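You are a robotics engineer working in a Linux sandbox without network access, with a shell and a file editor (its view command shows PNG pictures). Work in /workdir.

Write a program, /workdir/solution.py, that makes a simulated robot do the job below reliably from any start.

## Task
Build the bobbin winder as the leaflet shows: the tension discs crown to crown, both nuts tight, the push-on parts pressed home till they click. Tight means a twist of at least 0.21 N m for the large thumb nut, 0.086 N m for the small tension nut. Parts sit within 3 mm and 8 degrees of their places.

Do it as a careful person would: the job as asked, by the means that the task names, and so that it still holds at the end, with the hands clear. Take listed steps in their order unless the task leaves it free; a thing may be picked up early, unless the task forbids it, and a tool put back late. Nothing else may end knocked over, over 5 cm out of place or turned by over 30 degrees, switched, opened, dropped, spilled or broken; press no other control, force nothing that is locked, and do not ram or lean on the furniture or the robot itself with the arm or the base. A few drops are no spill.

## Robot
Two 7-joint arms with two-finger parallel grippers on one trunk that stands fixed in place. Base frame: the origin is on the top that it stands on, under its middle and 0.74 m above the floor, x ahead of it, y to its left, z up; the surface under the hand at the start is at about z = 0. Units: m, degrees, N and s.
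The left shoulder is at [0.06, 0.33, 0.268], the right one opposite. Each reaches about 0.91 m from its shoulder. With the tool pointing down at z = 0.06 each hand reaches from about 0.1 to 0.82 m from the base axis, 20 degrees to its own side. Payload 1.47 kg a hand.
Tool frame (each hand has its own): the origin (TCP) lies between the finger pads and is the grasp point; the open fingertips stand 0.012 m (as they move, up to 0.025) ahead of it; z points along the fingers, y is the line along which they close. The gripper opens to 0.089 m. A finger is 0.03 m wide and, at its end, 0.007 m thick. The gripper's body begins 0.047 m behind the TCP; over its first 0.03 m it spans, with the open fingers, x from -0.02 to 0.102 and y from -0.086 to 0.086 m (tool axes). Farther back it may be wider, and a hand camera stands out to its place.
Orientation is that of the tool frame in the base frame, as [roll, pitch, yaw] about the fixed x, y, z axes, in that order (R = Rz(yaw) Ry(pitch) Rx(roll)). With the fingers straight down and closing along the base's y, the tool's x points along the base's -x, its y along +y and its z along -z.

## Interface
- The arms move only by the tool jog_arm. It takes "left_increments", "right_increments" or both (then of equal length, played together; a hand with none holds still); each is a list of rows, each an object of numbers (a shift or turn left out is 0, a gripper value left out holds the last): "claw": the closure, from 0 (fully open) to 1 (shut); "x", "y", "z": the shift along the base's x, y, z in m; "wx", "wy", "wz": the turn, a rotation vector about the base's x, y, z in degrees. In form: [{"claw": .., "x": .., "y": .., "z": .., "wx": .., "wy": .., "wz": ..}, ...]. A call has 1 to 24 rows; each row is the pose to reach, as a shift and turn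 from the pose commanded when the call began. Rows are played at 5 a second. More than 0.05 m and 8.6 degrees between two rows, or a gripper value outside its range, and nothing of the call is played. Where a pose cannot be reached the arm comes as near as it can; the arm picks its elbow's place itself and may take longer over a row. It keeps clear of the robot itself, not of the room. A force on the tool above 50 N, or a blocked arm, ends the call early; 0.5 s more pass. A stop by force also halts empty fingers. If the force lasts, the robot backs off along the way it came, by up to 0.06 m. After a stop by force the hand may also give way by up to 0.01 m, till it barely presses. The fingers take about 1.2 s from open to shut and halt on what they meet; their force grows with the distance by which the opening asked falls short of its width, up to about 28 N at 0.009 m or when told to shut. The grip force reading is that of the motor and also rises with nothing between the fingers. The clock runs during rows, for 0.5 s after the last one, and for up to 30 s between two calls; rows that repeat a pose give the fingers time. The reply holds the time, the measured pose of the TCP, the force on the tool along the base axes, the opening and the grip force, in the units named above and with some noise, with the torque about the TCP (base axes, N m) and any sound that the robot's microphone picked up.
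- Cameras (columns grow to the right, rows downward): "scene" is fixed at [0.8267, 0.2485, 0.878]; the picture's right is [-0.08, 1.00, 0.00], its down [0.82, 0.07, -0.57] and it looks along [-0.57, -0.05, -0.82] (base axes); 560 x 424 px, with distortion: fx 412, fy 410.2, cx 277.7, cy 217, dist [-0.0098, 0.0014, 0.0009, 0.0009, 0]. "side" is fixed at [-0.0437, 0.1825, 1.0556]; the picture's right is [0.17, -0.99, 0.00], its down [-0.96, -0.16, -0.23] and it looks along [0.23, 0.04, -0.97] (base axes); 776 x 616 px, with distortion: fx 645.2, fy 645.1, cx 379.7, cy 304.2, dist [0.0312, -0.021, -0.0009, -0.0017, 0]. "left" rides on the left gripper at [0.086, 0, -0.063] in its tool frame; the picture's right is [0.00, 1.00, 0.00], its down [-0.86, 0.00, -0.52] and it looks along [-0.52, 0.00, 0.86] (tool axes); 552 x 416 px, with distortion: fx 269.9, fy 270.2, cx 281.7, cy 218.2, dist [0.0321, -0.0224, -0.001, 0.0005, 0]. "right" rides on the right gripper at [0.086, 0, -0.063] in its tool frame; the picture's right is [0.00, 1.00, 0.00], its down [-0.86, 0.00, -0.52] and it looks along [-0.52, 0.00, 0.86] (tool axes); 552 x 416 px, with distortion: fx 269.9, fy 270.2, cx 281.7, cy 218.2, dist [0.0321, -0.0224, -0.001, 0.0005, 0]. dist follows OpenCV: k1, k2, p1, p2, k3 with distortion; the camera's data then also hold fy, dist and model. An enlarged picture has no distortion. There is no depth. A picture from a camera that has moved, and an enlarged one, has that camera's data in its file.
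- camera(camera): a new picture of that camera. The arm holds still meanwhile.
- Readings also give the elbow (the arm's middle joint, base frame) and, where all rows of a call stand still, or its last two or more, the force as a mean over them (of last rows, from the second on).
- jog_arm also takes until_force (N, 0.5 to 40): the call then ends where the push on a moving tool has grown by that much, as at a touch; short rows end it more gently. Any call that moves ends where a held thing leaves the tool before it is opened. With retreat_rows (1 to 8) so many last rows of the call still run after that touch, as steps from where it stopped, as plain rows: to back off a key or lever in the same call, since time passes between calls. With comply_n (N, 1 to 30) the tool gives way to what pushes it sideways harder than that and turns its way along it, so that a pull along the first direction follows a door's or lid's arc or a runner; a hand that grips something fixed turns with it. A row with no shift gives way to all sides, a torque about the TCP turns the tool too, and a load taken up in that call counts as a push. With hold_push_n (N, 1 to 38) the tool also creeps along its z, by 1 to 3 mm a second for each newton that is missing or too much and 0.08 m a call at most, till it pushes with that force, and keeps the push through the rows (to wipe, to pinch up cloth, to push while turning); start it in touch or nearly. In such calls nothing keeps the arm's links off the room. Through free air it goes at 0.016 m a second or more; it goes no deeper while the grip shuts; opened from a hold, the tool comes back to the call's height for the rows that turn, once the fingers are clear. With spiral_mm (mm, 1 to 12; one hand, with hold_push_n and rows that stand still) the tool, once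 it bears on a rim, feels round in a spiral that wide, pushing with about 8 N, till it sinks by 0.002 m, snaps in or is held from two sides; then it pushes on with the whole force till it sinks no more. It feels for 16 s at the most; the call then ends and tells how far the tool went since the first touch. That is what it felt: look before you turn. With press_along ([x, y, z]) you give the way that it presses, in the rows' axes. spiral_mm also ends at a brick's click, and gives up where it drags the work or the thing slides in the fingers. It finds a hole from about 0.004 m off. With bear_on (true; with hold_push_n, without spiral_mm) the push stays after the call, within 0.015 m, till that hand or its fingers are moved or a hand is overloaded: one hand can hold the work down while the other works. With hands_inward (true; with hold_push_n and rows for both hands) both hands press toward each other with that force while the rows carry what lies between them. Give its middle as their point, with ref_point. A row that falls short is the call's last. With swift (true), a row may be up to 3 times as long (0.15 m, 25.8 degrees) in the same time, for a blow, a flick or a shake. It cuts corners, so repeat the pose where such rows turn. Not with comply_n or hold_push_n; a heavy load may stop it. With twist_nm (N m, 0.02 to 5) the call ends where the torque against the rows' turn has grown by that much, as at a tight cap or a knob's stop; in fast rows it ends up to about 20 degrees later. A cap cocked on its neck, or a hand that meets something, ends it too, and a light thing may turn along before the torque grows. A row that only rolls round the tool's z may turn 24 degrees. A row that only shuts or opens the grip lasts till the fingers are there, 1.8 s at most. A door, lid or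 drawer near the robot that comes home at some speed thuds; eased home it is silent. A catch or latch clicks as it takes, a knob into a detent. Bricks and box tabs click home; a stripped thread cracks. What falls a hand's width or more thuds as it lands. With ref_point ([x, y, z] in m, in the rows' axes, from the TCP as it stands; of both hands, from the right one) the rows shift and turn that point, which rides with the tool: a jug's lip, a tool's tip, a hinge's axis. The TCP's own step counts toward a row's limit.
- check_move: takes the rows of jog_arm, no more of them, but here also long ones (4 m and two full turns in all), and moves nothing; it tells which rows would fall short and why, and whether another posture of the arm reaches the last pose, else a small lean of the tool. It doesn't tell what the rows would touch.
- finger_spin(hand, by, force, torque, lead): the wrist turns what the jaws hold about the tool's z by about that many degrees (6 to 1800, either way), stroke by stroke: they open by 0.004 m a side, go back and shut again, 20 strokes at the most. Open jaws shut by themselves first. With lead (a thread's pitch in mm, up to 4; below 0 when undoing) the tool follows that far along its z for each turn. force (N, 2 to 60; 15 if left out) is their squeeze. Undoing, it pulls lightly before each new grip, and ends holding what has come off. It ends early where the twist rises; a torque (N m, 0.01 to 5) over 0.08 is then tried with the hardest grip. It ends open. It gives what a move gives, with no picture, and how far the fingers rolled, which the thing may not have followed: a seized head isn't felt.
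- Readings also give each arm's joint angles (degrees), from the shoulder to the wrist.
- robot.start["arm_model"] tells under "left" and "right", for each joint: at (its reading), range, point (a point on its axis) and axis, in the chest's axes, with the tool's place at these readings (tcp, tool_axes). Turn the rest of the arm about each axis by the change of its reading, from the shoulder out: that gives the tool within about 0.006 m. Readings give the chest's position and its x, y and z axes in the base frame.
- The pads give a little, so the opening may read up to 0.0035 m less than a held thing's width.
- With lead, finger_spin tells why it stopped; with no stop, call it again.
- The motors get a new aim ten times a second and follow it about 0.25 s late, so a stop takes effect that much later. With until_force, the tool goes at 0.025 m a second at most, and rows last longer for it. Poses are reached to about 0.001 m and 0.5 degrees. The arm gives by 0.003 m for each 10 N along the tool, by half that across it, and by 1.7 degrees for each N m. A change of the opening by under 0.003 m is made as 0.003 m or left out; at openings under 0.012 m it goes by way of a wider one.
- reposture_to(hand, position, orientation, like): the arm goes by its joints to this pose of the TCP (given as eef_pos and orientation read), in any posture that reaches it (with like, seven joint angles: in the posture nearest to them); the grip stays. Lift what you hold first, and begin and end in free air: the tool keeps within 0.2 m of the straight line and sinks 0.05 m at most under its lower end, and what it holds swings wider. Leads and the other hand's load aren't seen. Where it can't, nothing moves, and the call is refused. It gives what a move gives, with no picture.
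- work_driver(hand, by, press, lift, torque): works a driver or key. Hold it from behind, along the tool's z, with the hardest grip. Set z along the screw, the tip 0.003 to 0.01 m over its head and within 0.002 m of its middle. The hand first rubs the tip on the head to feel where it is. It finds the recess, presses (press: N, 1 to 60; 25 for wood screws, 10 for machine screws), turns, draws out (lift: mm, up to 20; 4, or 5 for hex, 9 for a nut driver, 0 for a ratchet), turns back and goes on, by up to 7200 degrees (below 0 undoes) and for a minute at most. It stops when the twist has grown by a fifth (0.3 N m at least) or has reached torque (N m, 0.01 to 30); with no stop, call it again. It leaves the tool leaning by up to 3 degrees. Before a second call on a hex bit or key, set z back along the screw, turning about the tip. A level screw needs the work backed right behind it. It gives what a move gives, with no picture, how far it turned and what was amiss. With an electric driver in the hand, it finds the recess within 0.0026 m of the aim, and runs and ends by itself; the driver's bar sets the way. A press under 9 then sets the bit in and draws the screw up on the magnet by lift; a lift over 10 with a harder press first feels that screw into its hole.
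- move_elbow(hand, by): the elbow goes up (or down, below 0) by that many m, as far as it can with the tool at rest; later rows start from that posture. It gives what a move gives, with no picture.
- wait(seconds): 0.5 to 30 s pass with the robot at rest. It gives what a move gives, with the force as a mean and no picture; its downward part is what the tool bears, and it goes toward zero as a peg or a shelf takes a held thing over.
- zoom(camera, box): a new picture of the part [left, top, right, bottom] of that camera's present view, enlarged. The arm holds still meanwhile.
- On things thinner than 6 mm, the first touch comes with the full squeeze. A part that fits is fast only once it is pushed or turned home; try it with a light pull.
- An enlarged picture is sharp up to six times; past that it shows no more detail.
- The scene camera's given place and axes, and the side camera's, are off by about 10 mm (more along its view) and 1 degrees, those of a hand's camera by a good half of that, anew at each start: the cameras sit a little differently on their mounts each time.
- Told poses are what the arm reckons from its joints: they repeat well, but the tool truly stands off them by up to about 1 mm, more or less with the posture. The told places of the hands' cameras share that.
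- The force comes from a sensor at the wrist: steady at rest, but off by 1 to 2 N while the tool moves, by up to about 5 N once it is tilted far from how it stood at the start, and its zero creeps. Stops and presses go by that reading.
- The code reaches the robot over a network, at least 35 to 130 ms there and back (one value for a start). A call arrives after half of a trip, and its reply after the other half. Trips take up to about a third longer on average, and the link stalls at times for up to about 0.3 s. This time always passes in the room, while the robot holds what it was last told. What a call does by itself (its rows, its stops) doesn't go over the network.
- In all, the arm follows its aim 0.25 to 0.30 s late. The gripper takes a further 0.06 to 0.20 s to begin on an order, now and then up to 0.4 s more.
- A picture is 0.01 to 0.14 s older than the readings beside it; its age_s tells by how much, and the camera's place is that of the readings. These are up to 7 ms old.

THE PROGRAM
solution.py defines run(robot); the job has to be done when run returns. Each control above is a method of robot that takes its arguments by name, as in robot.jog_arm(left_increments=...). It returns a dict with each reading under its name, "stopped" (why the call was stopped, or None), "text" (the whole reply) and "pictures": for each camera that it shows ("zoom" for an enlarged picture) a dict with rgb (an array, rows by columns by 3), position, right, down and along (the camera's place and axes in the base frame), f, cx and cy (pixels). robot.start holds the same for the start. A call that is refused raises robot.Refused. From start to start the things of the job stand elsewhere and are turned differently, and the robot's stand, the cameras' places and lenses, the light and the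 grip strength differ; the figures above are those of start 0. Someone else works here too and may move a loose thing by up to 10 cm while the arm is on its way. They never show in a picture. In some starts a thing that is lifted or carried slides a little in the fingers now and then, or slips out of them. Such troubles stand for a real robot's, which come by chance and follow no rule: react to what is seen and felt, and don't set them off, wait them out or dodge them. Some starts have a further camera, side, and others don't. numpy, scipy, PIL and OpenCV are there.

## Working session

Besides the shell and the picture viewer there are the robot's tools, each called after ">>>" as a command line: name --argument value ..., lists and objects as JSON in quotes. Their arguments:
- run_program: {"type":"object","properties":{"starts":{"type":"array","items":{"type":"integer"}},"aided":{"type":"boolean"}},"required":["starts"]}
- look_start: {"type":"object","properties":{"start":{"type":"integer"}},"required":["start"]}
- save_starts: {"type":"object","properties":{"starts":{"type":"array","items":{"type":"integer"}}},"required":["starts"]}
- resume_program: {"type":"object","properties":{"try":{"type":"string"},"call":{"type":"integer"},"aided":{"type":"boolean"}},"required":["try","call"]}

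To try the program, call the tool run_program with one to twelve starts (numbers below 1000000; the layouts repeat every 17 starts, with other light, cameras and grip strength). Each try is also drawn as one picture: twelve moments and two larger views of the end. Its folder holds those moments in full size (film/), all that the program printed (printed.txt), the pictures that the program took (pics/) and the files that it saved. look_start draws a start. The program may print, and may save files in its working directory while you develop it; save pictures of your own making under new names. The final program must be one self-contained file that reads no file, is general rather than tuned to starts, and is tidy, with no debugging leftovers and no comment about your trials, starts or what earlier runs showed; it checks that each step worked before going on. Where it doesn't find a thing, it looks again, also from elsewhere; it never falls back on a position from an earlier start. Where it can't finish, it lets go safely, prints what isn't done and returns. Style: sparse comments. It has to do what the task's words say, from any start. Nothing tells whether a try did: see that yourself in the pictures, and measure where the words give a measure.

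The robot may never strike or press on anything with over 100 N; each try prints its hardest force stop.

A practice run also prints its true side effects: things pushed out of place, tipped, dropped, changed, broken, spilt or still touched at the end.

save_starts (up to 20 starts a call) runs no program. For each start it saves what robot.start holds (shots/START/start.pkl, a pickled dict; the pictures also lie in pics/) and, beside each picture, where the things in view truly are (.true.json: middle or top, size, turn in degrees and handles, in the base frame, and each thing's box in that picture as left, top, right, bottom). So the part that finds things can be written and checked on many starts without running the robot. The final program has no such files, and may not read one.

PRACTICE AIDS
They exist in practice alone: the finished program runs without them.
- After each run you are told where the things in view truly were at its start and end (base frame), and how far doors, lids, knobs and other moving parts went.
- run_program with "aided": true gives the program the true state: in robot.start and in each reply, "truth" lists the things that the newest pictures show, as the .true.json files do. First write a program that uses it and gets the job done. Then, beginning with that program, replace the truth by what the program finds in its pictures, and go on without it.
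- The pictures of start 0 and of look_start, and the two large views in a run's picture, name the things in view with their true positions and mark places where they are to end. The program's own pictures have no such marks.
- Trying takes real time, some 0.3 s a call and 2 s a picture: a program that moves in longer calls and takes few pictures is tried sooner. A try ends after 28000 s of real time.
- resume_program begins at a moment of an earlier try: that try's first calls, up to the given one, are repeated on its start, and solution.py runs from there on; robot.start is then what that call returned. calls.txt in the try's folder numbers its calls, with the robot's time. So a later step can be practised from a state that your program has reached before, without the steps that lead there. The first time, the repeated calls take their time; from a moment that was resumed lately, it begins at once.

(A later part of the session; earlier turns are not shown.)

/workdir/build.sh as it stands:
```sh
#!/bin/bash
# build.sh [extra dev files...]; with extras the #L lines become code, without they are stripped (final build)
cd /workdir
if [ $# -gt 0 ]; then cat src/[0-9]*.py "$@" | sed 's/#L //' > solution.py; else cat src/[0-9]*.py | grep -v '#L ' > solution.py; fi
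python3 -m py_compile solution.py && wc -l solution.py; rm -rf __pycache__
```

>>> run_program --starts '[0,3,6,9]' --aided true

```text
start 0: the program ran to its end; ended at 497 s after 447 calls; force stops 0; side effects: none; picture: runs/051_start0/film.png
truly, at the start (base frame, m): axle bush middle [0.32, 0.433, 0.012], turned 97.0 degrees; drive wheel middle [0.618, 0.34, 0.013], turned 71.0 degrees; flat washer middle [0.17, 0.057, 0.021], turned -135.0 degrees; bobbin spindle middle [0.436, 0.312, 0.018], turned 147.0 degrees; steel bobbin middle [0.408, 0.418, 0.006], turned -159.0 degrees; tension disc middle [0.131, 0.018, 0.022], turned -135.0 degrees; tension disc middle [0.092, -0.021, 0.022], turned -135.0 degrees; tension spring middle [0.19, -0.014, 0.018], turned -65.0 degrees; felt pad middle [0.209, 0.018, 0.022], turned -135.0 degrees; mint thread spool middle [0.039, -0.155, 0.028], turned 16.0 degrees; large thumb nut middle [0.251, 0.348, 0.008], turned -65.0 degrees; crank knob middle [0.495, 0.156, 0.01], turned -21.0 degrees; rubber tyre middle [0.131, -0.06, 0.024], turned -135.0 degrees; small tension nut middle [0.507, 0.491, 0.006], turned 167.0 degrees; guide post middle [0.308, 0.027, 0.007], turned -25.0 degrees; spool pin middle [0.247, -0.021, 0.047], turned -135.0 degrees
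truly, at the end (base frame, m): axle bush middle [0.378, 0.216, 0.03], turned 26.0 degrees; drive wheel middle [0.378, 0.216, 0.031], turned -129.0 degrees; flat washer middle [0.378, 0.216, 0.043], turned -5.0 degrees; bobbin spindle middle [0.436, 0.312, 0.018], turned 147.0 degrees; steel bobbin middle [0.408, 0.418, 0.006], turned -159.0 degrees; tension disc middle [0.27, 0.152, 0.026], turned 133.0 degrees; tension disc middle [0.27, 0.152, 0.03], turned 109.0 degrees; tension spring middle [0.19, -0.014, 0.018], turned -65.0 degrees; felt pad middle [0.209, 0.018, 0.022], turned -135.0 degrees; mint thread spool middle [0.039, -0.155, 0.028], turned 16.0 degrees; large thumb nut middle [0.251, 0.348, 0.008], turned -65.0 degrees; crank knob middle [0.495, 0.156, 0.01], turned -21.0 degrees; rubber tyre middle [0.131, -0.06, 0.024], turned -135.0 degrees; small tension nut middle [0.507, 0.491, 0.006], turned 167.0 degrees; guide post middle [0.308, 0.027, 0.007], turned -25.0 degrees; spool pin middle [0.247, -0.021, 0.047], turned -135.0 degrees
MISHAP 188.1 the fingers missed the wheel
DROP washer 291
MISHAP 292.0 the washer was dropped
DROP lower disc 363
MISHAP 364.0 the lower disc was dropped
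DROP upper disc 443
MISHAP 444.1 the upper disc was dropped
t 497.1

start 3: the program ran to its end; ended at 619 s after 563 calls; force stops 0; side effects: none; picture: runs/051_start3/film.png
truly, at the start (base frame, m): axle bush middle [0.417, 0.122, 0.012], turned 162.0 degrees; drive wheel middle [0.417, 0.393, 0.013], turned -12.0 degrees; flat washer middle [0.28, 0.01, 0.021], turned -90.0 degrees; bobbin spindle middle [0.445, 0.254, 0.018], turned 60.0 degrees; steel bobbin middle [0.501, 0.179, 0.006], turned -55.0 degrees; tension disc middle [0.28, -0.045, 0.022], turned -90.0 degrees; tension disc middle [0.28, -0.1, 0.022], turned -90.0 degrees; tension spring middle [0.324, -0.058, 0.019], turned -79.0 degrees; felt pad middle [0.335, 0.01, 0.022], turned -90.0 degrees; mint thread spool middle [0.489, 0.089, 0.028], turned 119.0 degrees; large thumb nut middle [0.281, 0.552, 0.008], turned -81.0 degrees; crank knob middle [0.174, 0.341, 0.01], turned -138.0 degrees; rubber tyre middle [0.335, -0.1, 0.024], turned -90.0 degrees; small tension nut middle [0.322, 0.416, 0.006], turned -7.0 degrees; guide post middle [0.459, -0.041, 0.007], turned 17.0 degrees; spool pin middle [0.39, 0.01, 0.047], turned -90.0 degrees
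truly, at the end (base frame, m): axle bush middle [0.314, 0.27, 0.03], turned -152.0 degrees; drive wheel middle [0.314, 0.27, 0.032], turned -90.0 degrees; flat washer middle [0.314, 0.27, 0.043], turned 50.0 degrees; bobbin spindle middle [0.445, 0.254, 0.018], turned 60.0 degrees; steel bobbin middle [0.501, 0.179, 0.006], turned -55.0 degrees; tension disc middle [0.283, 0.148, 0.026], turned -87.0 degrees; tension disc middle [0.283, 0.148, 0.03], turned 33.0 degrees; tension spring middle [0.324, -0.058, 0.019], turned -79.0 degrees; felt pad middle [0.335, 0.01, 0.022], turned -90.0 degrees; mint thread spool middle [0.489, 0.089, 0.028], turned 119.0 degrees; large thumb nut middle [0.281, 0.552, 0.008], turned -81.0 degrees; crank knob middle [0.174, 0.341, 0.01], turned -138.0 degrees; rubber tyre middle [0.335, -0.1, 0.024], turned -90.0 degrees; small tension nut middle [0.322, 0.416, 0.006], turned -7.0 degrees; guide post middle [0.459, -0.041, 0.007], turned 17.0 degrees; spool pin middle [0.39, 0.01, 0.047], turned -90.0 degrees
DROP washer 243
MISHAP 243.8 the washer was dropped
DROP lower disc 320
MISHAP 321.1 the lower disc was dropped
DROP upper disc 524
MISHAP 525.9 the upper disc was dropped
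t 618.5

start 6: the program ran to its end; ended at 797 s after 629 calls; force stops 0; side effects: none; picture: runs/051_start6/film.png
truly, at the start (base frame, m): axle bush middle [0.399, 0.599, 0.012], turned -72.0 degrees; drive wheel middle [0.414, 0.415, 0.013], turned 57.0 degrees; flat washer middle [0.28, 0.01, 0.021], turned -90.0 degrees; bobbin spindle middle [0.45, 0.198, 0.018], turned -92.0 degrees; steel bobbin middle [0.227, 0.256, 0.006], turned 124.0 degrees; tension disc middle [0.28, -0.045, 0.022], turned -90.0 degrees; tension disc middle [0.28, -0.1, 0.022], turned -90.0 degrees; tension spring middle [0.341, -0.062, 0.019], turned -98.0 degrees; felt pad middle [0.335, 0.01, 0.022], turned -90.0 degrees; mint thread spool middle [0.131, 0.095, 0.028], turned 139.0 degrees; large thumb nut middle [0.198, 0.176, 0.008], turned -39.0 degrees; crank knob middle [0.263, 0.375, 0.01], turned -100.0 degrees; rubber tyre middle [0.335, -0.1, 0.024], turned -90.0 degrees; small tension nut middle [0.255, 0.488, 0.006], turned -124.0 degrees; guide post middle [0.213, 0.12, 0.007], turned 79.0 degrees; spool pin middle [0.39, 0.01, 0.047], turned -90.0 degrees
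truly, at the end (base frame, m): axle bush middle [0.315, 0.27, 0.03], turned -125.0 degrees; drive wheel middle [0.314, 0.27, 0.032], turned -93.0 degrees; flat washer middle [0.315, 0.27, 0.043], turned 158.0 degrees; bobbin spindle middle [0.45, 0.198, 0.018], turned -92.0 degrees; steel bobbin middle [0.227, 0.256, 0.006], turned 124.0 degrees; tension disc middle [0.283, 0.148, 0.026], turned 82.0 degrees; tension disc middle [0.283, 0.148, 0.03], turned 122.0 degrees; tension spring middle [0.341, -0.062, 0.019], turned -98.0 degrees; felt pad middle [0.335, 0.01, 0.022], turned -90.0 degrees; mint thread spool middle [0.131, 0.095, 0.028], turned 139.0 degrees; large thumb nut middle [0.198, 0.176, 0.008], turned -39.0 degrees; crank knob middle [0.263, 0.375, 0.01], turned -100.0 degrees; rubber tyre middle [0.335, -0.1, 0.024], turned -90.0 degrees; small tension nut middle [0.255, 0.488, 0.006], turned -124.0 degrees; guide post middle [0.213, 0.12, 0.007], turned 79.0 degrees; spool pin middle [0.39, 0.01, 0.047], turned -90.0 degrees
DROP washer 300
MISHAP 301.5 the washer was dropped
DROP lower disc 373
MISHAP 374.7 the lower disc was dropped
DROP upper disc 597
MISHAP 598.5 the upper disc was dropped
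MISHAP 637.2 the fingers missed the upper disc
MISHAP 682.9 the fingers missed the upper disc
t 796.4

start 9: the program ran to its end; ended at 708 s after 675 calls; force stops 0; side effects: none; picture: runs/051_start9/film.png
truly, at the start (base frame, m): axle bush middle [0.499, 0.138, 0.012], turned 92.0 degrees; drive wheel middle [0.534, 0.547, 0.013], turned -149.0 degrees; flat washer middle [0.17, 0.057, 0.021], turned -135.0 degrees; bobbin spindle middle [0.297, 0.318, 0.018], turned 26.0 degrees; steel bobbin middle [0.486, 0.095, 0.006], turned -131.0 degrees; tension disc middle [0.131, 0.018, 0.022], turned -135.0 degrees; tension disc middle [0.092, -0.021, 0.022], turned -135.0 degrees; tension spring middle [0.175, -0.032, 0.019], turned -121.0 degrees; felt pad middle [0.209, 0.018, 0.022], turned -135.0 degrees; mint thread spool middle [0.104, -0.134, 0.028], turned -97.0 degrees; large thumb nut middle [0.309, 0.455, 0.008], turned 19.0 degrees; crank knob middle [0.195, 0.224, 0.01], turned 122.0 degrees; rubber tyre middle [0.131, -0.06, 0.024], turned -135.0 degrees; small tension nut middle [0.484, 0.289, 0.006], turned -86.0 degrees; guide post middle [0.333, 0.047, 0.007], turned 174.0 degrees; spool pin middle [0.247, -0.021, 0.047], turned -135.0 degrees
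truly, at the end (base frame, m): axle bush middle [0.378, 0.216, 0.03], turned 77.0 degrees; drive wheel middle [0.379, 0.216, 0.031], turned -140.0 degrees; flat washer middle [0.342, 0.17, 0.025], turned 51.0 degrees; bobbin spindle middle [0.297, 0.318, 0.018], turned 26.0 degrees; steel bobbin middle [0.486, 0.095, 0.006], turned -131.0 degrees; tension disc middle [0.27, 0.152, 0.026], turned -73.0 degrees; tension disc middle [0.269, 0.152, 0.03], turned -134.0 degrees; tension spring middle [0.175, -0.032, 0.019], turned -121.0 degrees; felt pad middle [0.209, 0.018, 0.022], turned -135.0 degrees; mint thread spool middle [0.104, -0.134, 0.028], turned -97.0 degrees; large thumb nut middle [0.309, 0.455, 0.008], turned 19.0 degrees; crank knob middle [0.195, 0.224, 0.01], turned 122.0 degrees; rubber tyre middle [0.131, -0.06, 0.024], turned -135.0 degrees; small tension nut middle [0.484, 0.289, 0.006], turned -86.0 degrees; guide post middle [0.333, 0.047, 0.007], turned 174.0 degrees; spool pin middle [0.247, -0.021, 0.047], turned -135.0 degrees
DROP washer 249
MISHAP 250.1 the washer was dropped
MISHAP 287.4 the washer is out of reach
MISHAP 329.8 the washer could not be measured
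MISHAP 366.8 the washer is out of reach
MISHAP 371.5 the washer is out of reach
MISHAP 376.1 the washer is out of reach
MISHAP 380.6 the washer is out of reach
MISHAP 385.4 the washer is out of reach
MISHAP 390.0 the washer is out of reach
MISHAP 394.6 the washer is out of reach
MISHAP 399.2 the washer is out of reach
MISHAP 403.8 the washer is out of reach
MISHAP 408.4 the washer is out of reach
MISHAP 413.0 the washer is out of reach
MISHAP 417.5 the washer is out of reach
MISHAP 422.3 the washer is out of reach
GAVE UP washer the washer is out of reach
DROP lower disc 440
MISHAP 440.4 the lower disc was dropped
MISHAP 459.3 the fingers missed the lower disc
DROP upper disc 545
MISHAP 545.9 the upper disc was dropped
MISHAP 608.9 the fingers missed the upper disc
t 707.9
```

```bash
cd /workdir; grep -n 'MISHAP 188' -B14 runs/051_start0/log.txt | cut -c1-260; echo; sed -n '/DROP washer/,/MISHAP 371/p' runs/051_start9/log.txt | grep -v '^  \[' | cut -c1-220 | head -70
```

```text
260-  view 55 left at [619. 340.   6.] 143.0
261-   seen [619. 340.   6.] [('wheel', 757, np.float64(0.9), 0, [618.0, 340.0, 5.5])]
262-   crank False [-96.32   0.27   0.01] (0.8328264482909086, 58.13185608623121)
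263-PICK wheel left cost 1.9 lean 0 off [-0.61  0.02  0.02] [  -0.01    0.   -132.8 ] grip [-0.   -0.   36.35]
264-  [180.6] reposture_to hand:left like:[-1, 25, 0, 105, 0, 50, -93] -> [618.5 340.1 103.9] w42.7 F [0.1 0.2 0.8] dq 1.0  | 
265-  [181.8] wait seconds:0.5 -> [618.5 340.2 103.9] w42.7 F [0.1 0.1 0.5]   | 
266-  view 56 left at [618. 340.   6.] 143.0
267-   seen [618. 340.   6.] [('wheel', 735, np.float64(0.88), 0, [618.4, 340.3, 5.5])]
268-   crank False [-2.72 -0.12 -0.02] (0.8565313543881767, 58.13185608623121)
269-PICK wheel left cost 2.5 lean 0 off [ 0.34  0.34 -0.  ] [ 0.01 -0.01 -0.07] grip [-0.   -0.   36.35]
270-  [183.3] jog_arm left_increments:2r:x=0.34 y=0.34 z=-49.30 wx=0.01 wy=-0.01 wz=-0.07 -> [618.9 340.   55. ] w42.7 F [0.  0.2 0.1]   | 
271-  [184.8] jog_arm left_increments:4r:z=-15.70 until_force:4 -> [618.4 339.9  39.5] w42.7 F [0.3 0.  0.9]   | 
272-  [186.0] jog_arm left_increments:3r:z=-3.00 until_force:3 -> [618.4 339.9  36.2] w42.7 F [-0.1  0.4 -0.1]   | 
273-  [188.1] jog_arm left_increments:3r:claw=1.00 -> [618.5 339.9  36.3] w0.0 F [-0.1  0.4  0.4]   | 
274:PRINT MISHAP 188.1 the fingers missed the wheel

DROP washer [321.17 173.46  87.76] turn 0
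PRINT MISHAP 250.1 the washer was dropped
  view 70 left at [321. 173.   8.] 300
  view 71 left at [376. 297.  20.] 80
   seen [376. 297.  20.] []
  view 72 left at [274. -11.  20.] 80
   seen [274. -11.  20.] []
  view 73 left at [383. 153.  20.] 80
   seen [383. 153.  20.] []
  view 74 left at [320. 236.  20.] 80
   seen [320. 236.  20.] []
  view 75 left at [266. 195.   8.] 80
   seen [266. 195.   8.] []
  view 76 left at [296. 222.   8.] 80
   seen [296. 222.   8.] []
  view 77 left at [321. 173.   8.] 300
  view 78 left at [374. 217.  20.] 80
   seen [374. 217.  20.] []
  view 79 left at [276. 154.  20.] 80
   seen [276. 154.  20.] []
  view 80 left at [349. 164.  20.] 80
   seen [349. 164.  20.] [('washer', 17, np.float64(0.41), 27, [336.8, 169.7, 16.4])]
   seen [334. 167.  20.] [('washer', 19, np.float64(0.42), 27, [337.3, 169.6, 17.0])]
  view 81 left at [347. 186.  35.] 80
   seen [347. 186.  35.] []
  view 82 left at [178.  59.  20.] 80
   seen [178.  59.  20.] []
  view 83 left at [168.  89.   8.] 80
   seen [168.  89.   8.] []
  view 84 left at [436. 188.  20.] 80
   seen [436. 188.  20.] []
  view 85 left at [321. 106.  20.] 80
   seen [321. 106.  20.] []
  view 86 left at [269.  86.  20.] 80
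   seen [269.  86.  20.] []
  view 87 left at [414. 164.  20.] 80
   seen [414. 164.  20.] []
  view 88 left at [316. 224.  20.] 80
   seen [316. 224.  20.] []
  view 89 left at [315. 180.   8.] 300
  view 90 left at [336. 174.  20.] 80
   seen [336. 174.  20.] [('washer', 36, np.float64(0.51), 29, [347.0, 170.0, 16.3])]
  view 91 left at [389. 156.  20.] 80
   seen [389. 156.  20.] []
  view 92 left at [321. 238.  20.] 80
   seen [321. 238.  20.] []
  view 93 left at [347. 170.  16.] 200
  view 94 left at [347. 170.  16.] 49.5
   seen [347. 170.  16.] [('washer', 51, np.float64(0.63), 22, [344.5, 172.7, 18.8]), ('upper disc', 16, np.float64(0.43), 0, [345.8, 173.9, 14.6])]
  view 95 left at [344. 173.  19.] 49.5
   seen [344. 173.  19.] [('washer', 39, np.float64(0.54), 26, [341.3, 170.0, 28.8]), ('bobbin', 30, np.float64(0.49), 0, [342.1, 167.6, 33.2])]
PICK washer left cost 11.7 lean 63 off [-3.14 -2.7  10.  ] [-30.03  29.75   0.44] grip [-23.97   0.21  29.08]
  view 96 left at [341. 170.  29.] 49.5
   seen [341. 170.  29.] [('washer', 26, np.float64(0.45), 24, [340.9, 169.7, 17.3]), ('bobbin', 21, np.float64(0.47), 0, [342.3, 169.8, 17.7])]
PICK washer left cost 17.6 lean 44 off [ -0.47  -0.36 -11.53] [ 31.42 -30.89  -0.54] grip [-10.13   0.    21.6 ]
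PRINT MISHAP 287.4 the washer is out of reach
  view 97 left at [321. 173.   8.] 300
  view 98 left at [378. 297.  20.] 80
   seen [378. 297.  20.] []
  view 99 left at [277. -11.  20.] 80
   seen [277. -11.  20.] []
  view 100 left at [173.  98.  20.] 80
   seen [173.  98.  20.] []
  view 101 left at [208.  50.  20.] 80
   seen [208.  50.  20.] [('felt', 20, np.float64(0.41), 0, [209.1, 13.4, 14.0])]
  view 102 left at [384. 153.  20.] 80
   seen [384. 153.  20.] []
  view 103 left at [321. 237.  20.] 80
   seen [321. 237.  20.] []
  view 104 left at [400. 272.  20.] 80
```

```bash
cd /workdir; for s in 3 6 9; do echo == $s; sed -n '/DROP lower/,$p' runs/051_start$s/log.txt | grep -E 'PICK|REARR|MISHAP|NUDGE|EASED|CHECK|=====' | cut -c1-200; done
```

```text
== 3
PRINT MISHAP 321.1 the lower disc was dropped
PICK lower disc left cost 11.3 lean 0 off [ 0.11  0.39 -0.  ] [-0. -0.  0.] grip [ 0.    0.   21.85]
REARRANGE lower disc -> 179.99977913854062 [280.11 -44.39  24.  ] (0, 2, 4)
PICK lower disc left cost 23.0 lean 70 off [0.78 0.43 0.  ] [ 0. -0.  0.] grip [-8.66  0.   20.88]
REARRANGE lower disc -> 66.0 [153.29  40.1   11.88] range(20, 40, 4)
PICK lower disc left cost 13.0 lean 63 off [ 0.97  0.11 -0.  ] [-0. -0. -0.] grip [-15.45   0.    24.26]
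EASED lower disc h 0.45 way 34 lift 0.0 snaps 0
CHECK lower disc [ 0.33  0.19 -0.16 -0.11  0.53  0.  ] 0.91
===== upper disc 505.7 185.273903612
PICK upper disc left cost 3.8 lean 0 off [ 0.    1.13 -0.  ] [ 0.  0. -0.] grip [ 0.   -0.   24.35]
PRINT MISHAP 525.9 the upper disc was dropped
PICK upper disc left cost 16.5 lean 63 off [0.53 0.16 0.  ] [-0. -0.  0.] grip [-11.89   0.    22.45]
REARRANGE upper disc -> 78.0 [152.15  40.1   12.2 ] range(0, 20, 4)
PICK upper disc left cost 3.3 lean 0 off [ 0.82 -0.52  0.  ] [0. 0. 0.] grip [ 0.    0.   25.85]
EASED upper disc h 0.24 way 30 lift 0.0 snaps 0
CHECK upper disc [-0.17  0.34 -0.03  0.71 -2.54  0.  ] 0.84
== 6
PRINT MISHAP 374.7 the lower disc was dropped
PICK lower disc left cost 10.2 lean 0 off [ 0.1  -0.69 -0.  ] [ 0. -0. -0.] grip [ 0.    0.   21.85]
REARRANGE lower disc -> 179.99912213198803 [279.41 -46.25  24.  ] (0, 2, 4)
PICK lower disc right cost 25.0 lean 70 off [0.18 1.62 0.  ] [-0.  0. -0.] grip [-8.66 -0.   20.88]
REARRANGE lower disc -> 66.0 [153.79 -20.35  11.88] range(20, 40, 4)
PICK lower disc left cost 13.2 lean 63 off [-0.25 -0.11 -0.  ] [ 0. -0.  0.] grip [-15.45  -0.    24.26]
EASED lower disc h -1.17 way 34 lift 0.0 snaps 0
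CHECK lower disc [-0.06  0.36 -0.28 -0.86 -0.08  0.  ] 0.97
===== upper disc 579.3 224.149384579
PICK upper disc left cost 3.6 lean 0 off [-0.8  -1.41  0.  ] [-0.  0. -0.] grip [-0.    0.   24.35]
PRINT MISHAP 598.5 the upper disc was dropped
PICK upper disc right cost 16.3 lean 63 off [ 0.15  0.66 -0.  ] [ 0. -0. -0.] grip [-11.89   0.    22.45]
PRINT MISHAP 637.2 the fingers missed the upper disc
PICK upper disc right cost 16.8 lean 63 off [ 0.39 -0.71  0.  ] [-0. -0. -0.] grip [-11.89  -0.    22.45]
PRINT MISHAP 682.9 the fingers missed the upper disc
PICK upper disc left cost 15.4 lean 63 off [-0.83 -0.72  0.  ] [-0. -0.  0.] grip [-11.89   0.    22.45]
REARRANGE upper disc -> 78.0 [152.65 -20.35  12.2 ] range(0, 20, 4)
PICK upper disc left cost 3.5 lean 0 off [-0.62  0.35  0.  ] [-0.  0.  0.] grip [ 0.   -0.   25.85]
EASED upper disc h -0.89 way 30 lift 0.0 snaps 0
CHECK upper disc [ 0.15  0.28 -0.46 -0.87 -0.01 -0.  ] 0.95
== 9
PRINT MISHAP 440.4 the lower disc was dropped
PICK lower disc left cost 4.7 lean 20 off [ 0.8  -0.82 -0.92] [-0.18 -0.27 -0.02] grip [-6.66 -0.   22.97]
PRINT MISHAP 459.3 the fingers missed the lower disc
PICK lower disc right cost 12.6 lean 63 off [ 0.25 -0.15 -0.  ] [-0.  0.  0.] grip [-15.45   0.    24.26]
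EASED lower disc h -0.21 way 34 lift 0.0 snaps 0
CHECK lower disc [ 0.36 -0.07  0.28 -0.1  -0.06 -0.  ] 0.99
===== upper disc 521.9 82.576892958
PICK upper disc left cost 4.8 lean 12 off [-0.01  0.36 -0.  ] [ 0. -0. -0.] grip [ 0.67 -0.   24.28]
PRINT MISHAP 545.9 the upper disc was dropped
NUDGE upper disc [115.65 -28.03  44.32] [34.64 20.    0.  ] lean 25 cost 7.5
PICK upper disc left cost 19.3 lean 63 off [-0.49 -0.13 -0.  ] [ 0. -0. -0.] grip [-11.89   0.    22.45]
PICK upper disc left cost 20.4 lean 63 off [-0.06  0.08 -0.  ] [0. 0. 0.] grip [-11.89  -0.    22.45]
PRINT MISHAP 608.9 the fingers missed the upper disc
PICK upper disc left cost 18.9 lean 63 off [ 0.36  0.27 -0.  ] [ 0. -0. -0.] grip [-11.89   0.    22.45]
REARRANGE upper disc -> 78.0 [ 57.61 152.3   12.2 ] range(0, 20, 4)
PICK upper disc left cost 3.7 lean 0 off [ 0.35 -0.19  0.  ] [ 0. -0. -0.] grip [ 0.    0.   25.85]
EASED upper disc h -0.42 way 30 lift 0.0 snaps 0
CHECK upper disc [-0.42 -0.1  -0.87 -1.74  1.37  0.  ] 0.79
```

```bash
cd /workdir; ./build.sh dev/trace.py
```

```text
2338 solution.py
```

>>> run_program --starts '[79,80,81,82,83,84,85,87,88,89,90,91]'

```text
start 79: the program ran to its end; ended at 1333 s after 864 calls; force stops 0; side effects: none; picture: runs/052_start79/film.png
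truly, at the start (base frame, m): axle bush middle [0.308, 0.417, 0.012], turned 93.0 degrees; drive wheel middle [0.386, 0.307, 0.013], turned -142.0 degrees; flat washer middle [0.23, 0.01, 0.021], turned -90.0 degrees; bobbin spindle middle [0.394, 0.116, 0.018], turned 39.0 degrees; steel bobbin middle [0.348, 0.421, 0.006], turned -44.0 degrees; tension disc middle [0.23, -0.045, 0.022], turned -90.0 degrees; tension disc middle [0.23, -0.1, 0.022], turned -90.0 degrees; tension spring middle [0.273, -0.044, 0.019], turned -92.0 degrees; felt pad middle [0.285, 0.01, 0.022], turned -90.0 degrees; mint thread spool middle [0.139, -0.133, 0.028], turned 146.0 degrees; large thumb nut middle [0.175, 0.515, 0.008], turned -167.0 degrees; crank knob middle [0.089, 0.21, 0.01], turned 57.0 degrees; rubber tyre middle [0.319, -0.101, 0.016], turned -91.0 degrees; small tension nut middle [0.205, 0.371, 0.006], turned 54.0 degrees; guide post middle [0.17, 0.169, 0.007], turned 56.0 degrees; spool pin middle [0.34, 0.01, 0.047], turned -90.0 degrees
truly, at the end (base frame, m): axle bush middle [0.265, 0.27, 0.03], turned 88.0 degrees; drive wheel middle [0.265, 0.27, 0.032], turned -89.0 degrees; flat washer middle [0.265, 0.271, 0.043], turned -40.0 degrees; bobbin spindle middle [0.265, 0.201, 0.034], turned 61.0 degrees; steel bobbin middle [0.265, 0.201, 0.044], turned -121.0 degrees; tension disc middle [0.233, 0.148, 0.026], turned -54.0 degrees; tension disc middle [0.233, 0.148, 0.03], turned -38.0 degrees; tension spring middle [0.232, 0.149, 0.039], turned -50.0 degrees; felt pad middle [0.277, 0.095, 0.022], turned -72.0 degrees; mint thread spool middle [0.277, 0.095, 0.052], turned 156.0 degrees; large thumb nut middle [0.265, 0.27, 0.052], turned 72.0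 degrees; crank knob middle [0.265, 0.228, 0.044], turned -90.0 degrees; rubber tyre middle [0.265, 0.201, 0.022], turned -10.0 degrees; small tension nut middle [0.233, 0.148, 0.052], turned -8.0 degrees; guide post middle [0.3, 0.148, 0.025], turned -58.0 degrees; spool pin middle [0.277, 0.095, 0.047], turned -78.0 degrees
The bobbin winder is built.
t 1333.1 cpu 138

start 80: the program ran to its end; ended at 1241 s after 835 calls; force stops 0; side effects: none; picture: runs/052_start80/film.png
truly, at the start (base frame, m): axle bush middle [0.301, 0.418, 0.012], turned -139.0 degrees; drive wheel middle [0.422, 0.084, 0.013], turned -68.0 degrees; flat washer middle [0.17, 0.057, 0.021], turned -135.0 degrees; bobbin spindle middle [0.187, 0.191, 0.018], turned -11.0 degrees; steel bobbin middle [0.31, 0.249, 0.006], turned -14.0 degrees; tension disc middle [0.131, 0.018, 0.022], turned -135.0 degrees; tension disc middle [0.092, -0.021, 0.022], turned -135.0 degrees; tension spring middle [0.156, -0.023, 0.019], turned -145.0 degrees; felt pad middle [0.209, 0.018, 0.022], turned -135.0 degrees; mint thread spool middle [0.278, -0.078, 0.028], turned 154.0 degrees; large thumb nut middle [0.517, 0.303, 0.008], turned -140.0 degrees; crank knob middle [0.264, 0.273, 0.01], turned -94.0 degrees; rubber tyre middle [0.131, -0.06, 0.024], turned -135.0 degrees; small tension nut middle [0.576, 0.213, 0.006], turned 1.0 degrees; guide post middle [0.37, -0.026, 0.007], turned 120.0 degrees; spool pin middle [0.247, -0.021, 0.047], turned -135.0 degrees
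truly, at the end (base frame, m): axle bush middle [0.378, 0.216, 0.03], turned -143.0 degrees; drive wheel middle [0.378, 0.216, 0.032], turned -137.0 degrees; flat washer middle [0.378, 0.215, 0.043], turned -76.0 degrees; bobbin spindle middle [0.329, 0.167, 0.034], turned -18.0 degrees; steel bobbin middle [0.329, 0.167, 0.044], turned -43.0 degrees; tension disc middle [0.269, 0.152, 0.026], turned -120.0 degrees; tension disc middle [0.27, 0.152, 0.03], turned -125.0 degrees; tension spring middle [0.269, 0.152, 0.039], turned -130.0 degrees; felt pad middle [0.263, 0.083, 0.022], turned -132.0 degrees; mint thread spool middle [0.264, 0.084, 0.052], turned -166.0 degrees; large thumb nut middle [0.378, 0.216, 0.052], turned -121.0 degrees; crank knob middle [0.347, 0.187, 0.044], turned -135.0 degrees; rubber tyre middle [0.329, 0.167, 0.022], turned -50.0 degrees; small tension nut middle [0.269, 0.152, 0.052], turned 166.0 degrees; guide post middle [0.317, 0.105, 0.025], turned 17.0 degrees; spool pin middle [0.264, 0.084, 0.047], turned -134.0 degrees
MISHAP 1051.8 the guide post would not go on
The bobbin winder is built.
t 1240.6 cpu 113

start 81: the program ran to its end; ended at 1442 s after 909 calls; force stops 0; side effects: none; picture: runs/052_start81/film.png
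truly, at the start (base frame, m): axle bush middle [0.358, 0.186, 0.012], turned -108.0 degrees; drive wheel middle [0.304, 0.4, 0.013], turned 160.0 degrees; flat washer middle [0.18, 0.01, 0.021], turned -90.0 degrees; bobbin spindle middle [0.339, 0.242, 0.018], turned 180.0 degrees; steel bobbin middle [0.303, 0.541, 0.006], turned 52.0 degrees; tension disc middle [0.18, -0.045, 0.022], turned -90.0 degrees; tension disc middle [0.18, -0.1, 0.022], turned -90.0 degrees; tension spring middle [0.275, -0.063, 0.019], turned -84.0 degrees; felt pad middle [0.235, 0.01, 0.022], turned -90.0 degrees; mint thread spool middle [0.324, 0.072, 0.028], turned -125.0 degrees; large thumb nut middle [0.108, 0.103, 0.008], turned -20.0 degrees; rubber tyre middle [0.235, -0.1, 0.024], turned -90.0 degrees; small tension nut middle [0.111, 0.186, 0.006], turned 59.0 degrees; guide post middle [0.38, 0.121, 0.007], turned -14.0 degrees; spool pin middle [0.29, 0.01, 0.047], turned -90.0 degrees; spool stopper middle [0.29, -0.1, 0.027], turned -90.0 degrees
truly, at the end (base frame, m): axle bush middle [0.215, 0.27, 0.03], turned -128.0 degrees; drive wheel middle [0.215, 0.27, 0.032], turned -90.0 degrees; flat washer middle [0.215, 0.27, 0.043], turned -100.0 degrees; bobbin spindle middle [0.215, 0.201, 0.034], turned -168.0 degrees; steel bobbin middle [0.215, 0.201, 0.044], turned -1.0 degrees; tension disc middle [0.183, 0.148, 0.026], turned -77.0 degrees; tension disc middle [0.183, 0.148, 0.03], turned -122.0 degrees; tension spring middle [0.183, 0.148, 0.039], turned -80.0 degrees; felt pad middle [0.227, 0.095, 0.022], turned -86.0 degrees; mint thread spool middle [0.226, 0.094, 0.052], turned -117.0 degrees; large thumb nut middle [0.215, 0.27, 0.052], turned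 -60.0 degrees; crank knob middle [0.215, 0.227, 0.044], turned -88.0 degrees; rubber tyre middle [0.215, 0.201, 0.022], turned -93.0 degrees; small tension nut middle [0.183, 0.148, 0.052], turned 14.0 degrees; guide post middle [0.25, 0.148, 0.025], turned -175.0 degrees; spool pin middle [0.227, 0.094, 0.047], turned -71.0 degrees
MISHAP 197.8 the fingers missed the spindle
The bobbin winder is built.
t 1441.7 cpu 168

start 82: the program ran to its end; ended at 1309 s after 837 calls; force stops 0; side effects: none; picture: runs/052_start82/film.png
truly, at the start (base frame, m): axle bush middle [0.542, 0.489, 0.012], turned 58.0 degrees; drive wheel middle [0.722, 0.265, 0.013], turned -159.0 degrees; flat washer middle [0.17, 0.057, 0.021], turned -135.0 degrees; bobbin spindle middle [0.582, 0.349, 0.018], turned -119.0 degrees; steel bobbin middle [0.439, 0.305, 0.006], turned 84.0 degrees; tension disc middle [0.131, 0.018, 0.022], turned -135.0 degrees; tension disc middle [0.092, -0.021, 0.022], turned -135.0 degrees; tension spring middle [0.162, -0.008, 0.019], turned -130.0 degrees; felt pad middle [0.209, 0.018, 0.022], turned -135.0 degrees; mint thread spool middle [0.143, -0.194, 0.028], turned 89.0 degrees; large thumb nut middle [0.241, 0.218, 0.008], turned 16.0 degrees; crank knob middle [0.536, 0.278, 0.01], turned -76.0 degrees; rubber tyre middle [0.131, -0.06, 0.024], turned -135.0 degrees; small tension nut middle [0.329, 0.451, 0.006], turned 25.0 degrees; guide post middle [0.323, 0.025, 0.007], turned -134.0 degrees; spool pin middle [0.247, -0.021, 0.047], turned -135.0 degrees
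truly, at the end (base frame, m): axle bush middle [0.378, 0.216, 0.03], turned 21.0 degrees; drive wheel middle [0.378, 0.216, 0.031], turned -135.0 degrees; flat washer middle [0.379, 0.216, 0.043], turned -73.0 degrees; bobbin spindle middle [0.329, 0.166, 0.034], turned 176.0 degrees; steel bobbin middle [0.329, 0.166, 0.044], turned 42.0 degrees; tension disc middle [0.269, 0.152, 0.026], turned -112.0 degrees; tension disc middle [0.269, 0.152, 0.03], turned -134.0 degrees; tension spring middle [0.269, 0.152, 0.039], turned -75.0 degrees; felt pad middle [0.264, 0.083, 0.023], turned -118.0 degrees; mint thread spool middle [0.264, 0.082, 0.053], turned 85.0 degrees; large thumb nut middle [0.378, 0.216, 0.052], turned -18.0 degrees; crank knob middle [0.348, 0.186, 0.045], turned 47.0 degrees; rubber tyre middle [0.329, 0.166, 0.022], turned -55.0 degrees; small tension nut middle [0.269, 0.152, 0.052], turned 135.0 degrees; guide post middle [0.317, 0.105, 0.025], turned -162.0 degrees; spool pin middle [0.264, 0.082, 0.048], turned -109.0 degrees
The bobbin winder is built.
t 1309.3 cpu 134

start 83: the program ran to its end; ended at 1212 s after 795 calls; force stops 0; side effects: none; picture: runs/052_start83/film.png
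truly, at the start (base frame, m): axle bush middle [0.477, 0.108, 0.012], turned -117.0 degrees; drive wheel middle [0.552, 0.252, 0.013], turned -154.0 degrees; flat washer middle [0.169, 0.056, 0.021], turned -138.0 degrees; bobbin spindle middle [0.178, 0.173, 0.018], turned -25.0 degrees; steel bobbin middle [0.327, 0.32, 0.006], turned 128.0 degrees; tension disc middle [0.131, 0.018, 0.022], turned -135.0 degrees; tension disc middle [0.092, -0.021, 0.022], turned -135.0 degrees; tension spring middle [0.149, -0.024, 0.019], turned -142.0 degrees; felt pad middle [0.209, 0.018, 0.022], turned -135.0 degrees; mint thread spool middle [0.284, -0.133, 0.028], turned -49.0 degrees; large thumb nut middle [0.374, 0.339, 0.008], turned -50.0 degrees; crank knob middle [0.221, 0.307, 0.01], turned -102.0 degrees; rubber tyre middle [0.131, -0.06, 0.024], turned -135.0 degrees; small tension nut middle [0.597, 0.415, 0.006], turned -4.0 degrees; guide post middle [0.45, 0.132, 0.007], turned -125.0 degrees; spool pin middle [0.247, -0.021, 0.047], turned -135.0 degrees
truly, at the end (base frame, m): axle bush middle [0.378, 0.216, 0.03], turned -132.0 degrees; drive wheel middle [0.378, 0.216, 0.032], turned -135.0 degrees; flat washer middle [0.378, 0.216, 0.043], turned -130.0 degrees; bobbin spindle middle [0.329, 0.167, 0.034], turned -54.0 degrees; steel bobbin middle [0.329, 0.167, 0.044], turned 123.0 degrees; tension disc middle [0.269, 0.152, 0.026], turned -98.0 degrees; tension disc middle [0.269, 0.152, 0.03], turned 180.0 degrees; tension spring middle [0.27, 0.152, 0.039], turned -121.0 degrees; felt pad middle [0.263, 0.083, 0.022], turned -122.0 degrees; mint thread spool middle [0.263, 0.083, 0.052], turned -6.0 degrees; large thumb nut middle [0.378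, 0.216, 0.052], turned -66.0 degrees; crank knob middle [0.348, 0.186, 0.044], turned -137.0 degrees; rubber tyre middle [0.329, 0.167, 0.022], turned -53.0 degrees; small tension nut middle [0.269, 0.152, 0.052], turned -113.0 degrees; guide post middle [0.317, 0.105, 0.025], turned 12.0 degrees; spool pin middle [0.263, 0.083, 0.047], turned -141.0 degrees
MISHAP 1120.9 the spool is not where it was
The bobbin winder is built.
t 1211.6 cpu 103

start 84: the program ran to its end; ended at 1303 s after 875 calls; force stops 0; side effects: none; picture: runs/052_start84/film.png
truly, at the start (base frame, m): axle bush middle [0.485, 0.296, 0.012], turned 95.0 degrees; drive wheel middle [0.555, 0.202, 0.013], turned -128.0 degrees; flat washer middle [0.17, 0.057, 0.021], turned -135.0 degrees; bobbin spindle middle [0.46, 0.344, 0.018], turned 123.0 degrees; steel bobbin middle [0.545, 0.338, 0.006], turned -126.0 degrees; tension disc middle [0.131, 0.018, 0.022], turned -135.0 degrees; tension disc middle [0.092, -0.021, 0.022], turned -135.0 degrees; tension spring middle [0.163, -0.033, 0.019], turned -129.0 degrees; felt pad middle [0.209, 0.018, 0.022], turned -135.0 degrees; mint thread spool middle [0.454, 0.065, 0.028], turned -2.0 degrees; large thumb nut middle [0.681, 0.33, 0.008], turned 74.0 degrees; crank knob middle [0.258, 0.284, 0.01], turned 97.0 degrees; rubber tyre middle [0.131, -0.06, 0.024], turned -135.0 degrees; small tension nut middle [0.311, 0.307, 0.006], turned 153.0 degrees; guide post middle [0.373, 0.098, 0.007], turned 17.0 degrees; spool pin middle [0.247, -0.021, 0.047], turned -135.0 degrees
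truly, at the end (base frame, m): axle bush middle [0.378, 0.216, 0.03], turned 68.0 degrees; drive wheel middle [0.378, 0.216, 0.031], turned -135.0 degrees; flat washer middle [0.378, 0.215, 0.043], turned -98.0 degrees; bobbin spindle middle [0.329, 0.167, 0.034], turned 71.0 degrees; steel bobbin middle [0.329, 0.167, 0.044], turned -178.0 degrees; tension disc middle [0.269, 0.152, 0.026], turned -111.0 degrees; tension disc middle [0.27, 0.152, 0.03], turned -132.0 degrees; tension spring middle [0.27, 0.151, 0.039], turned -72.0 degrees; felt pad middle [0.263, 0.083, 0.022], turned -119.0 degrees; mint thread spool middle [0.263, 0.085, 0.052], turned -38.0 degrees; large thumb nut middle [0.378, 0.216, 0.052], turned 122.0 degrees; crank knob middle [0.348, 0.186, 0.045], turned 50.0 degrees; rubber tyre middle [0.329, 0.167, 0.022], turned -41.0 degrees; small tension nut middle [0.269, 0.152, 0.052], turned -123.0 degrees; guide post middle [0.317, 0.105, 0.025], turned -91.0 degrees; spool pin middle [0.263, 0.085, 0.047], turned -120.0 degrees
MISHAP 878.2 the fingers missed the small nut
The bobbin winder is built.
t 1302.8 cpu 106

start 85: the program ran to its end; ended at 1308 s after 882 calls; force stops 0; side effects: none; picture: runs/052_start85/film.png
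truly, at the start (base frame, m): axle bush middle [0.32, 0.433, 0.012], turned 97.0 degrees; drive wheel middle [0.618, 0.34, 0.013], turned 71.0 degrees; flat washer middle [0.17, 0.057, 0.021], turned -135.0 degrees; bobbin spindle middle [0.436, 0.312, 0.018], turned 147.0 degrees; steel bobbin middle [0.408, 0.418, 0.006], turned -159.0 degrees; tension disc middle [0.131, 0.018, 0.022], turned -135.0 degrees; tension disc middle [0.092, -0.021, 0.022], turned -135.0 degrees; tension spring middle [0.19, -0.014, 0.018], turned -65.0 degrees; felt pad middle [0.209, 0.018, 0.022], turned -135.0 degrees; mint thread spool middle [0.039, -0.155, 0.028], turned 16.0 degrees; large thumb nut middle [0.251, 0.348, 0.008], turned -65.0 degrees; crank knob middle [0.495, 0.156, 0.01], turned -21.0 degrees; rubber tyre middle [0.131, -0.06, 0.024], turned -135.0 degrees; small tension nut middle [0.507, 0.491, 0.006], turned 167.0 degrees; guide post middle [0.308, 0.027, 0.007], turned -25.0 degrees; spool pin middle [0.247, -0.021, 0.047], turned -135.0 degrees
truly, at the end (base frame, m): axle bush middle [0.378, 0.215, 0.03], turned 50.0 degrees; drive wheel middle [0.378, 0.215, 0.031], turned -137.0 degrees; flat washer middle [0.378, 0.215, 0.043], turned -68.0 degrees; bobbin spindle middle [0.33, 0.167, 0.034], turned 129.0 degrees; steel bobbin middle [0.329, 0.167, 0.044], turned 137.0 degrees; tension disc middle [0.27, 0.152, 0.026], turned -69.0 degrees; tension disc middle [0.269, 0.152, 0.03], turned -133.0 degrees; tension spring middle [0.27, 0.151, 0.039], turned -9.0 degrees; felt pad middle [0.263, 0.083, 0.022], turned -152.0 degrees; mint thread spool middle [0.262, 0.083, 0.052], turned 81.0 degrees; large thumb nut middle [0.378, 0.216, 0.052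], turned 177.0 degrees; crank knob middle [0.347, 0.186, 0.044], turned -137.0 degrees; rubber tyre middle [0.33, 0.167, 0.022], turned -58.0 degrees; small tension nut middle [0.269, 0.152, 0.052], turned 58.0 degrees; guide post middle [0.317, 0.105, 0.025], turned 156.0 degrees; spool pin middle [0.263, 0.084, 0.047], turned -117.0 degrees
MISHAP 388.9 the large nut slipped out of the fingers
MISHAP 413.7 the large nut is not in its place
The bobbin winder is built.
t 1307.8 cpu 157

start 87: the program ran to its end; ended at 1362 s after 879 calls; force stops 0; side effects: none; picture: runs/052_start87/film.png
truly, at the start (base frame, m): axle bush middle [0.324, 0.274, 0.012], turned -140.0 degrees; drive wheel middle [0.463, 0.489, 0.013], turned 48.0 degrees; flat washer middle [0.17, 0.057, 0.021], turned -135.0 degrees; bobbin spindle middle [0.397, 0.308, 0.018], turned -60.0 degrees; steel bobbin middle [0.445, 0.179, 0.006], turned 146.0 degrees; tension disc middle [0.131, 0.018, 0.022], turned -135.0 degrees; tension disc middle [0.092, -0.021, 0.022], turned -135.0 degrees; tension spring middle [0.166, -0.01, 0.019], turned -153.0 degrees; felt pad middle [0.209, 0.018, 0.022], turned -135.0 degrees; mint thread spool middle [0.106, 0.188, 0.028], turned -52.0 degrees; large thumb nut middle [0.259, 0.266, 0.008], turned 44.0 degrees; crank knob middle [0.458, 0.26, 0.01], turned -78.0 degrees; rubber tyre middle [0.131, -0.06, 0.024], turned -135.0 degrees; small tension nut middle [0.558, 0.156, 0.006], turned -51.0 degrees; guide post middle [0.052, -0.124, 0.007], turned 85.0 degrees; spool pin middle [0.247, -0.021, 0.047], turned -135.0 degrees
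truly, at the end (base frame, m): axle bush middle [0.378, 0.216, 0.03], turned -154.0 degrees; drive wheel middle [0.378, 0.216, 0.032], turned -135.0 degrees; flat washer middle [0.379, 0.216, 0.043], turned -39.0 degrees; bobbin spindle middle [0.329, 0.167, 0.034], turned -70.0 degrees; steel bobbin middle [0.329, 0.166, 0.044], turned 152.0 degrees; tension disc middle [0.27, 0.152, 0.026], turned -100.0 degrees; tension disc middle [0.269, 0.152, 0.03], turned -130.0 degrees; tension spring middle [0.269, 0.153, 0.039], turned -151.0 degrees; felt pad middle [0.263, 0.083, 0.022], turned -139.0 degrees; mint thread spool middle [0.263, 0.081, 0.052], turned -83.0 degrees; large thumb nut middle [0.378, 0.216, 0.052], turned 33.0 degrees; crank knob middle [0.348, 0.186, 0.044], turned -134.0 degrees; rubber tyre middle [0.329, 0.167, 0.022], turned -121.0 degrees; small tension nut middle [0.269, 0.152, 0.052], turned -51.0 degrees; guide post middle [0.317, 0.105, 0.025], turned -124.0 degrees; spool pin middle [0.263, 0.082, 0.047], turned -142.0 degrees
MISHAP 808.1 the fingers missed the spring
The bobbin winder is built.
t 1361.9 cpu 166

start 88: the program ran to its end; ended at 1353 s after 933 calls; force stops 0; side effects: none; picture: runs/052_start88/film.png
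truly, at the start (base frame, m): axle bush middle [0.418, 0.122, 0.012], turned 162.0 degrees; drive wheel middle [0.417, 0.393, 0.013], turned -12.0 degrees; flat washer middle [0.28, 0.01, 0.021], turned -90.0 degrees; bobbin spindle middle [0.445, 0.254, 0.018], turned 60.0 degrees; steel bobbin middle [0.501, 0.179, 0.006], turned -55.0 degrees; tension disc middle [0.28, -0.045, 0.022], turned -90.0 degrees; tension disc middle [0.28, -0.1, 0.022], turned -90.0 degrees; tension spring middle [0.324, -0.058, 0.019], turned -79.0 degrees; felt pad middle [0.335, 0.01, 0.022], turned -90.0 degrees; mint thread spool middle [0.489, 0.089, 0.028], turned 119.0 degrees; large thumb nut middle [0.281, 0.552, 0.008], turned -81.0 degrees; crank knob middle [0.174, 0.341, 0.01], turned -138.0 degrees; rubber tyre middle [0.335, -0.1, 0.024], turned -90.0 degrees; small tension nut middle [0.322, 0.416, 0.006], turned -7.0 degrees; guide post middle [0.459, -0.041, 0.007], turned 17.0 degrees; spool pin middle [0.39, 0.01, 0.047], turned -90.0 degrees
truly, at the end (base frame, m): axle bush middle [0.315, 0.27, 0.03], turned -155.0 degrees; drive wheel middle [0.315, 0.27, 0.031], turned -90.0 degrees; flat washer middle [0.315, 0.271, 0.043], turned -54.0 degrees; bobbin spindle middle [0.315, 0.201, 0.034], turned 34.0 degrees; steel bobbin middle [0.315, 0.2, 0.044], turned -42.0 degrees; tension disc middle [0.283, 0.148, 0.026], turned -48.0 degrees; tension disc middle [0.283, 0.148, 0.03], turned -107.0 degrees; tension spring middle [0.282, 0.148, 0.039], turned -35.0 degrees; felt pad middle [0.327, 0.095, 0.022], turned -93.0 degrees; mint thread spool middle [0.327, 0.095, 0.052], turned 130.0 degrees; large thumb nut middle [0.315, 0.27, 0.052], turned 160.0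 degrees; crank knob middle [0.315, 0.228, 0.045], turned -105.0 degrees; rubber tyre middle [0.315, 0.201, 0.022], turned -86.0 degrees; small tension nut middle [0.283, 0.148, 0.052], turned -176.0 degrees; guide post middle [0.35, 0.148, 0.025], turned -159.0 degrees; spool pin middle [0.327, 0.095, 0.047], turned -72.0 degrees
The bobbin winder is built.
t 1353.1 cpu 174

start 89: the program ran to its end; ended at 2061 s after 1465 calls; force stops 0; side effects: none; picture: runs/052_start89/film.png
truly, at the start (base frame, m): axle bush middle [0.188, 0.417, 0.012], turned -44.0 degrees; drive wheel middle [0.237, 0.133, 0.013], turned 10.0 degrees; flat washer middle [0.08, -0.04, 0.021], turned -90.0 degrees; bobbin spindle middle [0.006, 0.115, 0.018], turned -132.0 degrees; steel bobbin middle [0.239, 0.412, 0.006], turned -69.0 degrees; tension disc middle [0.08, -0.095, 0.022], turned -90.0 degrees; tension disc middle [0.08, -0.15, 0.022], turned -90.0 degrees; tension spring middle [0.161, -0.103, 0.019], turned -89.0 degrees; felt pad middle [0.135, -0.04, 0.022], turned -90.0 degrees; mint thread spool middle [0.29, -0.027, 0.028], turned -35.0 degrees; large thumb nut middle [-0.029, 0.277, 0.008], turned 19.0 degrees; crank knob middle [0.074, 0.455, 0.01], turned -31.0 degrees; rubber tyre middle [0.135, -0.15, 0.024], turned -90.0 degrees; small tension nut middle [0.261, 0.302, 0.006], turned -55.0 degrees; guide post middle [-0.048, -0.14, 0.007], turned 50.0 degrees; spool pin middle [0.19, -0.04, 0.047], turned -90.0 degrees
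truly, at the end (base frame, m): axle bush middle [0.115, 0.22, 0.03], turned 79.0 degrees; drive wheel middle [0.115, 0.219, 0.031], turned -90.0 degrees; flat washer middle [0.114, 0.22, 0.043], turned -91.0 degrees; bobbin spindle middle [0.115, 0.151, 0.034], turned -172.0 degrees; steel bobbin middle [0.115, 0.151, 0.044], turned -172.0 degrees; tension disc middle [0.083, 0.098, 0.026], turned -100.0 degrees; tension disc middle [0.083, 0.098, 0.03], turned -49.0 degrees; tension spring middle [0.083, 0.097, 0.039], turned -65.0 degrees; felt pad middle [0.127, 0.045, 0.022], turned -122.0 degrees; mint thread spool middle [0.128, 0.045, 0.052], turned -8.0 degrees; large thumb nut middle [0.115, 0.22, 0.052], turned 31.0 degrees; crank knob middle [0.115, 0.177, 0.045], turned -105.0 degrees; rubber tyre middle [0.115, 0.151, 0.022], turned -138.0 degrees; small tension nut middle [0.083, 0.098, 0.052], turned -68.0 degrees; guide post middle [0.15, 0.098, 0.025], turned -53.0 degrees; spool pin middle [0.128, 0.045, 0.047], turned -85.0 degrees
On its bush the wheel cannot pass the arm's foot, so the bush comes off and goes in after it.
MISHAP 665.1 the fingers missed the large nut
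MISHAP 774.3 the large nut slipped out of the fingers
The bobbin winder is built.
t 2060.5 cpu 266

start 90: the simulator could not run this start; take another

start 91: the program ran to its end; ended at 1273 s after 838 calls; force stops 0; side effects: none; picture: runs/052_start91/film.png
truly, at the start (base frame, m): axle bush middle [0.399, 0.599, 0.012], turned -72.0 degrees; drive wheel middle [0.414, 0.415, 0.013], turned 57.0 degrees; flat washer middle [0.28, 0.01, 0.021], turned -90.0 degrees; bobbin spindle middle [0.45, 0.198, 0.018], turned -92.0 degrees; steel bobbin middle [0.227, 0.256, 0.006], turned 124.0 degrees; tension disc middle [0.28, -0.045, 0.022], turned -90.0 degrees; tension disc middle [0.28, -0.1, 0.022], turned -90.0 degrees; tension spring middle [0.341, -0.062, 0.019], turned -98.0 degrees; felt pad middle [0.335, 0.01, 0.022], turned -90.0 degrees; mint thread spool middle [0.131, 0.095, 0.028], turned 139.0 degrees; large thumb nut middle [0.198, 0.176, 0.008], turned -39.0 degrees; crank knob middle [0.263, 0.375, 0.01], turned -100.0 degrees; rubber tyre middle [0.335, -0.1, 0.024], turned -90.0 degrees; small tension nut middle [0.255, 0.488, 0.006], turned -124.0 degrees; guide post middle [0.213, 0.12, 0.007], turned 79.0 degrees; spool pin middle [0.39, 0.01, 0.047], turned -90.0 degrees
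truly, at the end (base frame, m): axle bush middle [0.315, 0.27, 0.03], turned -81.0 degrees; drive wheel middle [0.315, 0.27, 0.031], turned -89.0 degrees; flat washer middle [0.315, 0.27, 0.043], turned -3.0 degrees; bobbin spindle middle [0.315, 0.201, 0.034], turned -98.0 degrees; steel bobbin middle [0.315, 0.201, 0.044], turned 126.0 degrees; tension disc middle [0.283, 0.148, 0.026], turned -102.0 degrees; tension disc middle [0.283, 0.148, 0.03], turned -110.0 degrees; tension spring middle [0.283, 0.148, 0.039], turned -55.0 degrees; felt pad middle [0.327, 0.095, 0.022], turned -96.0 degrees; mint thread spool middle [0.326, 0.095, 0.052], turned 143.0 degrees; large thumb nut middle [0.315, 0.27, 0.052], turned -36.0 degrees; crank knob middle [0.315, 0.228, 0.045], turned -89.0 degrees; rubber tyre middle [0.315, 0.201, 0.022], turned -103.0 degrees; small tension nut middle [0.283, 0.148, 0.052], turned 10.0 degrees; guide post middle [0.35, 0.148, 0.025], turned -46.0 degrees; spool pin middle [0.326, 0.095, 0.047], turned -104.0 degrees
MISHAP 161.4 the spindle is not where it was
The bobbin winder is built.
t 1273.2 cpu 165
```

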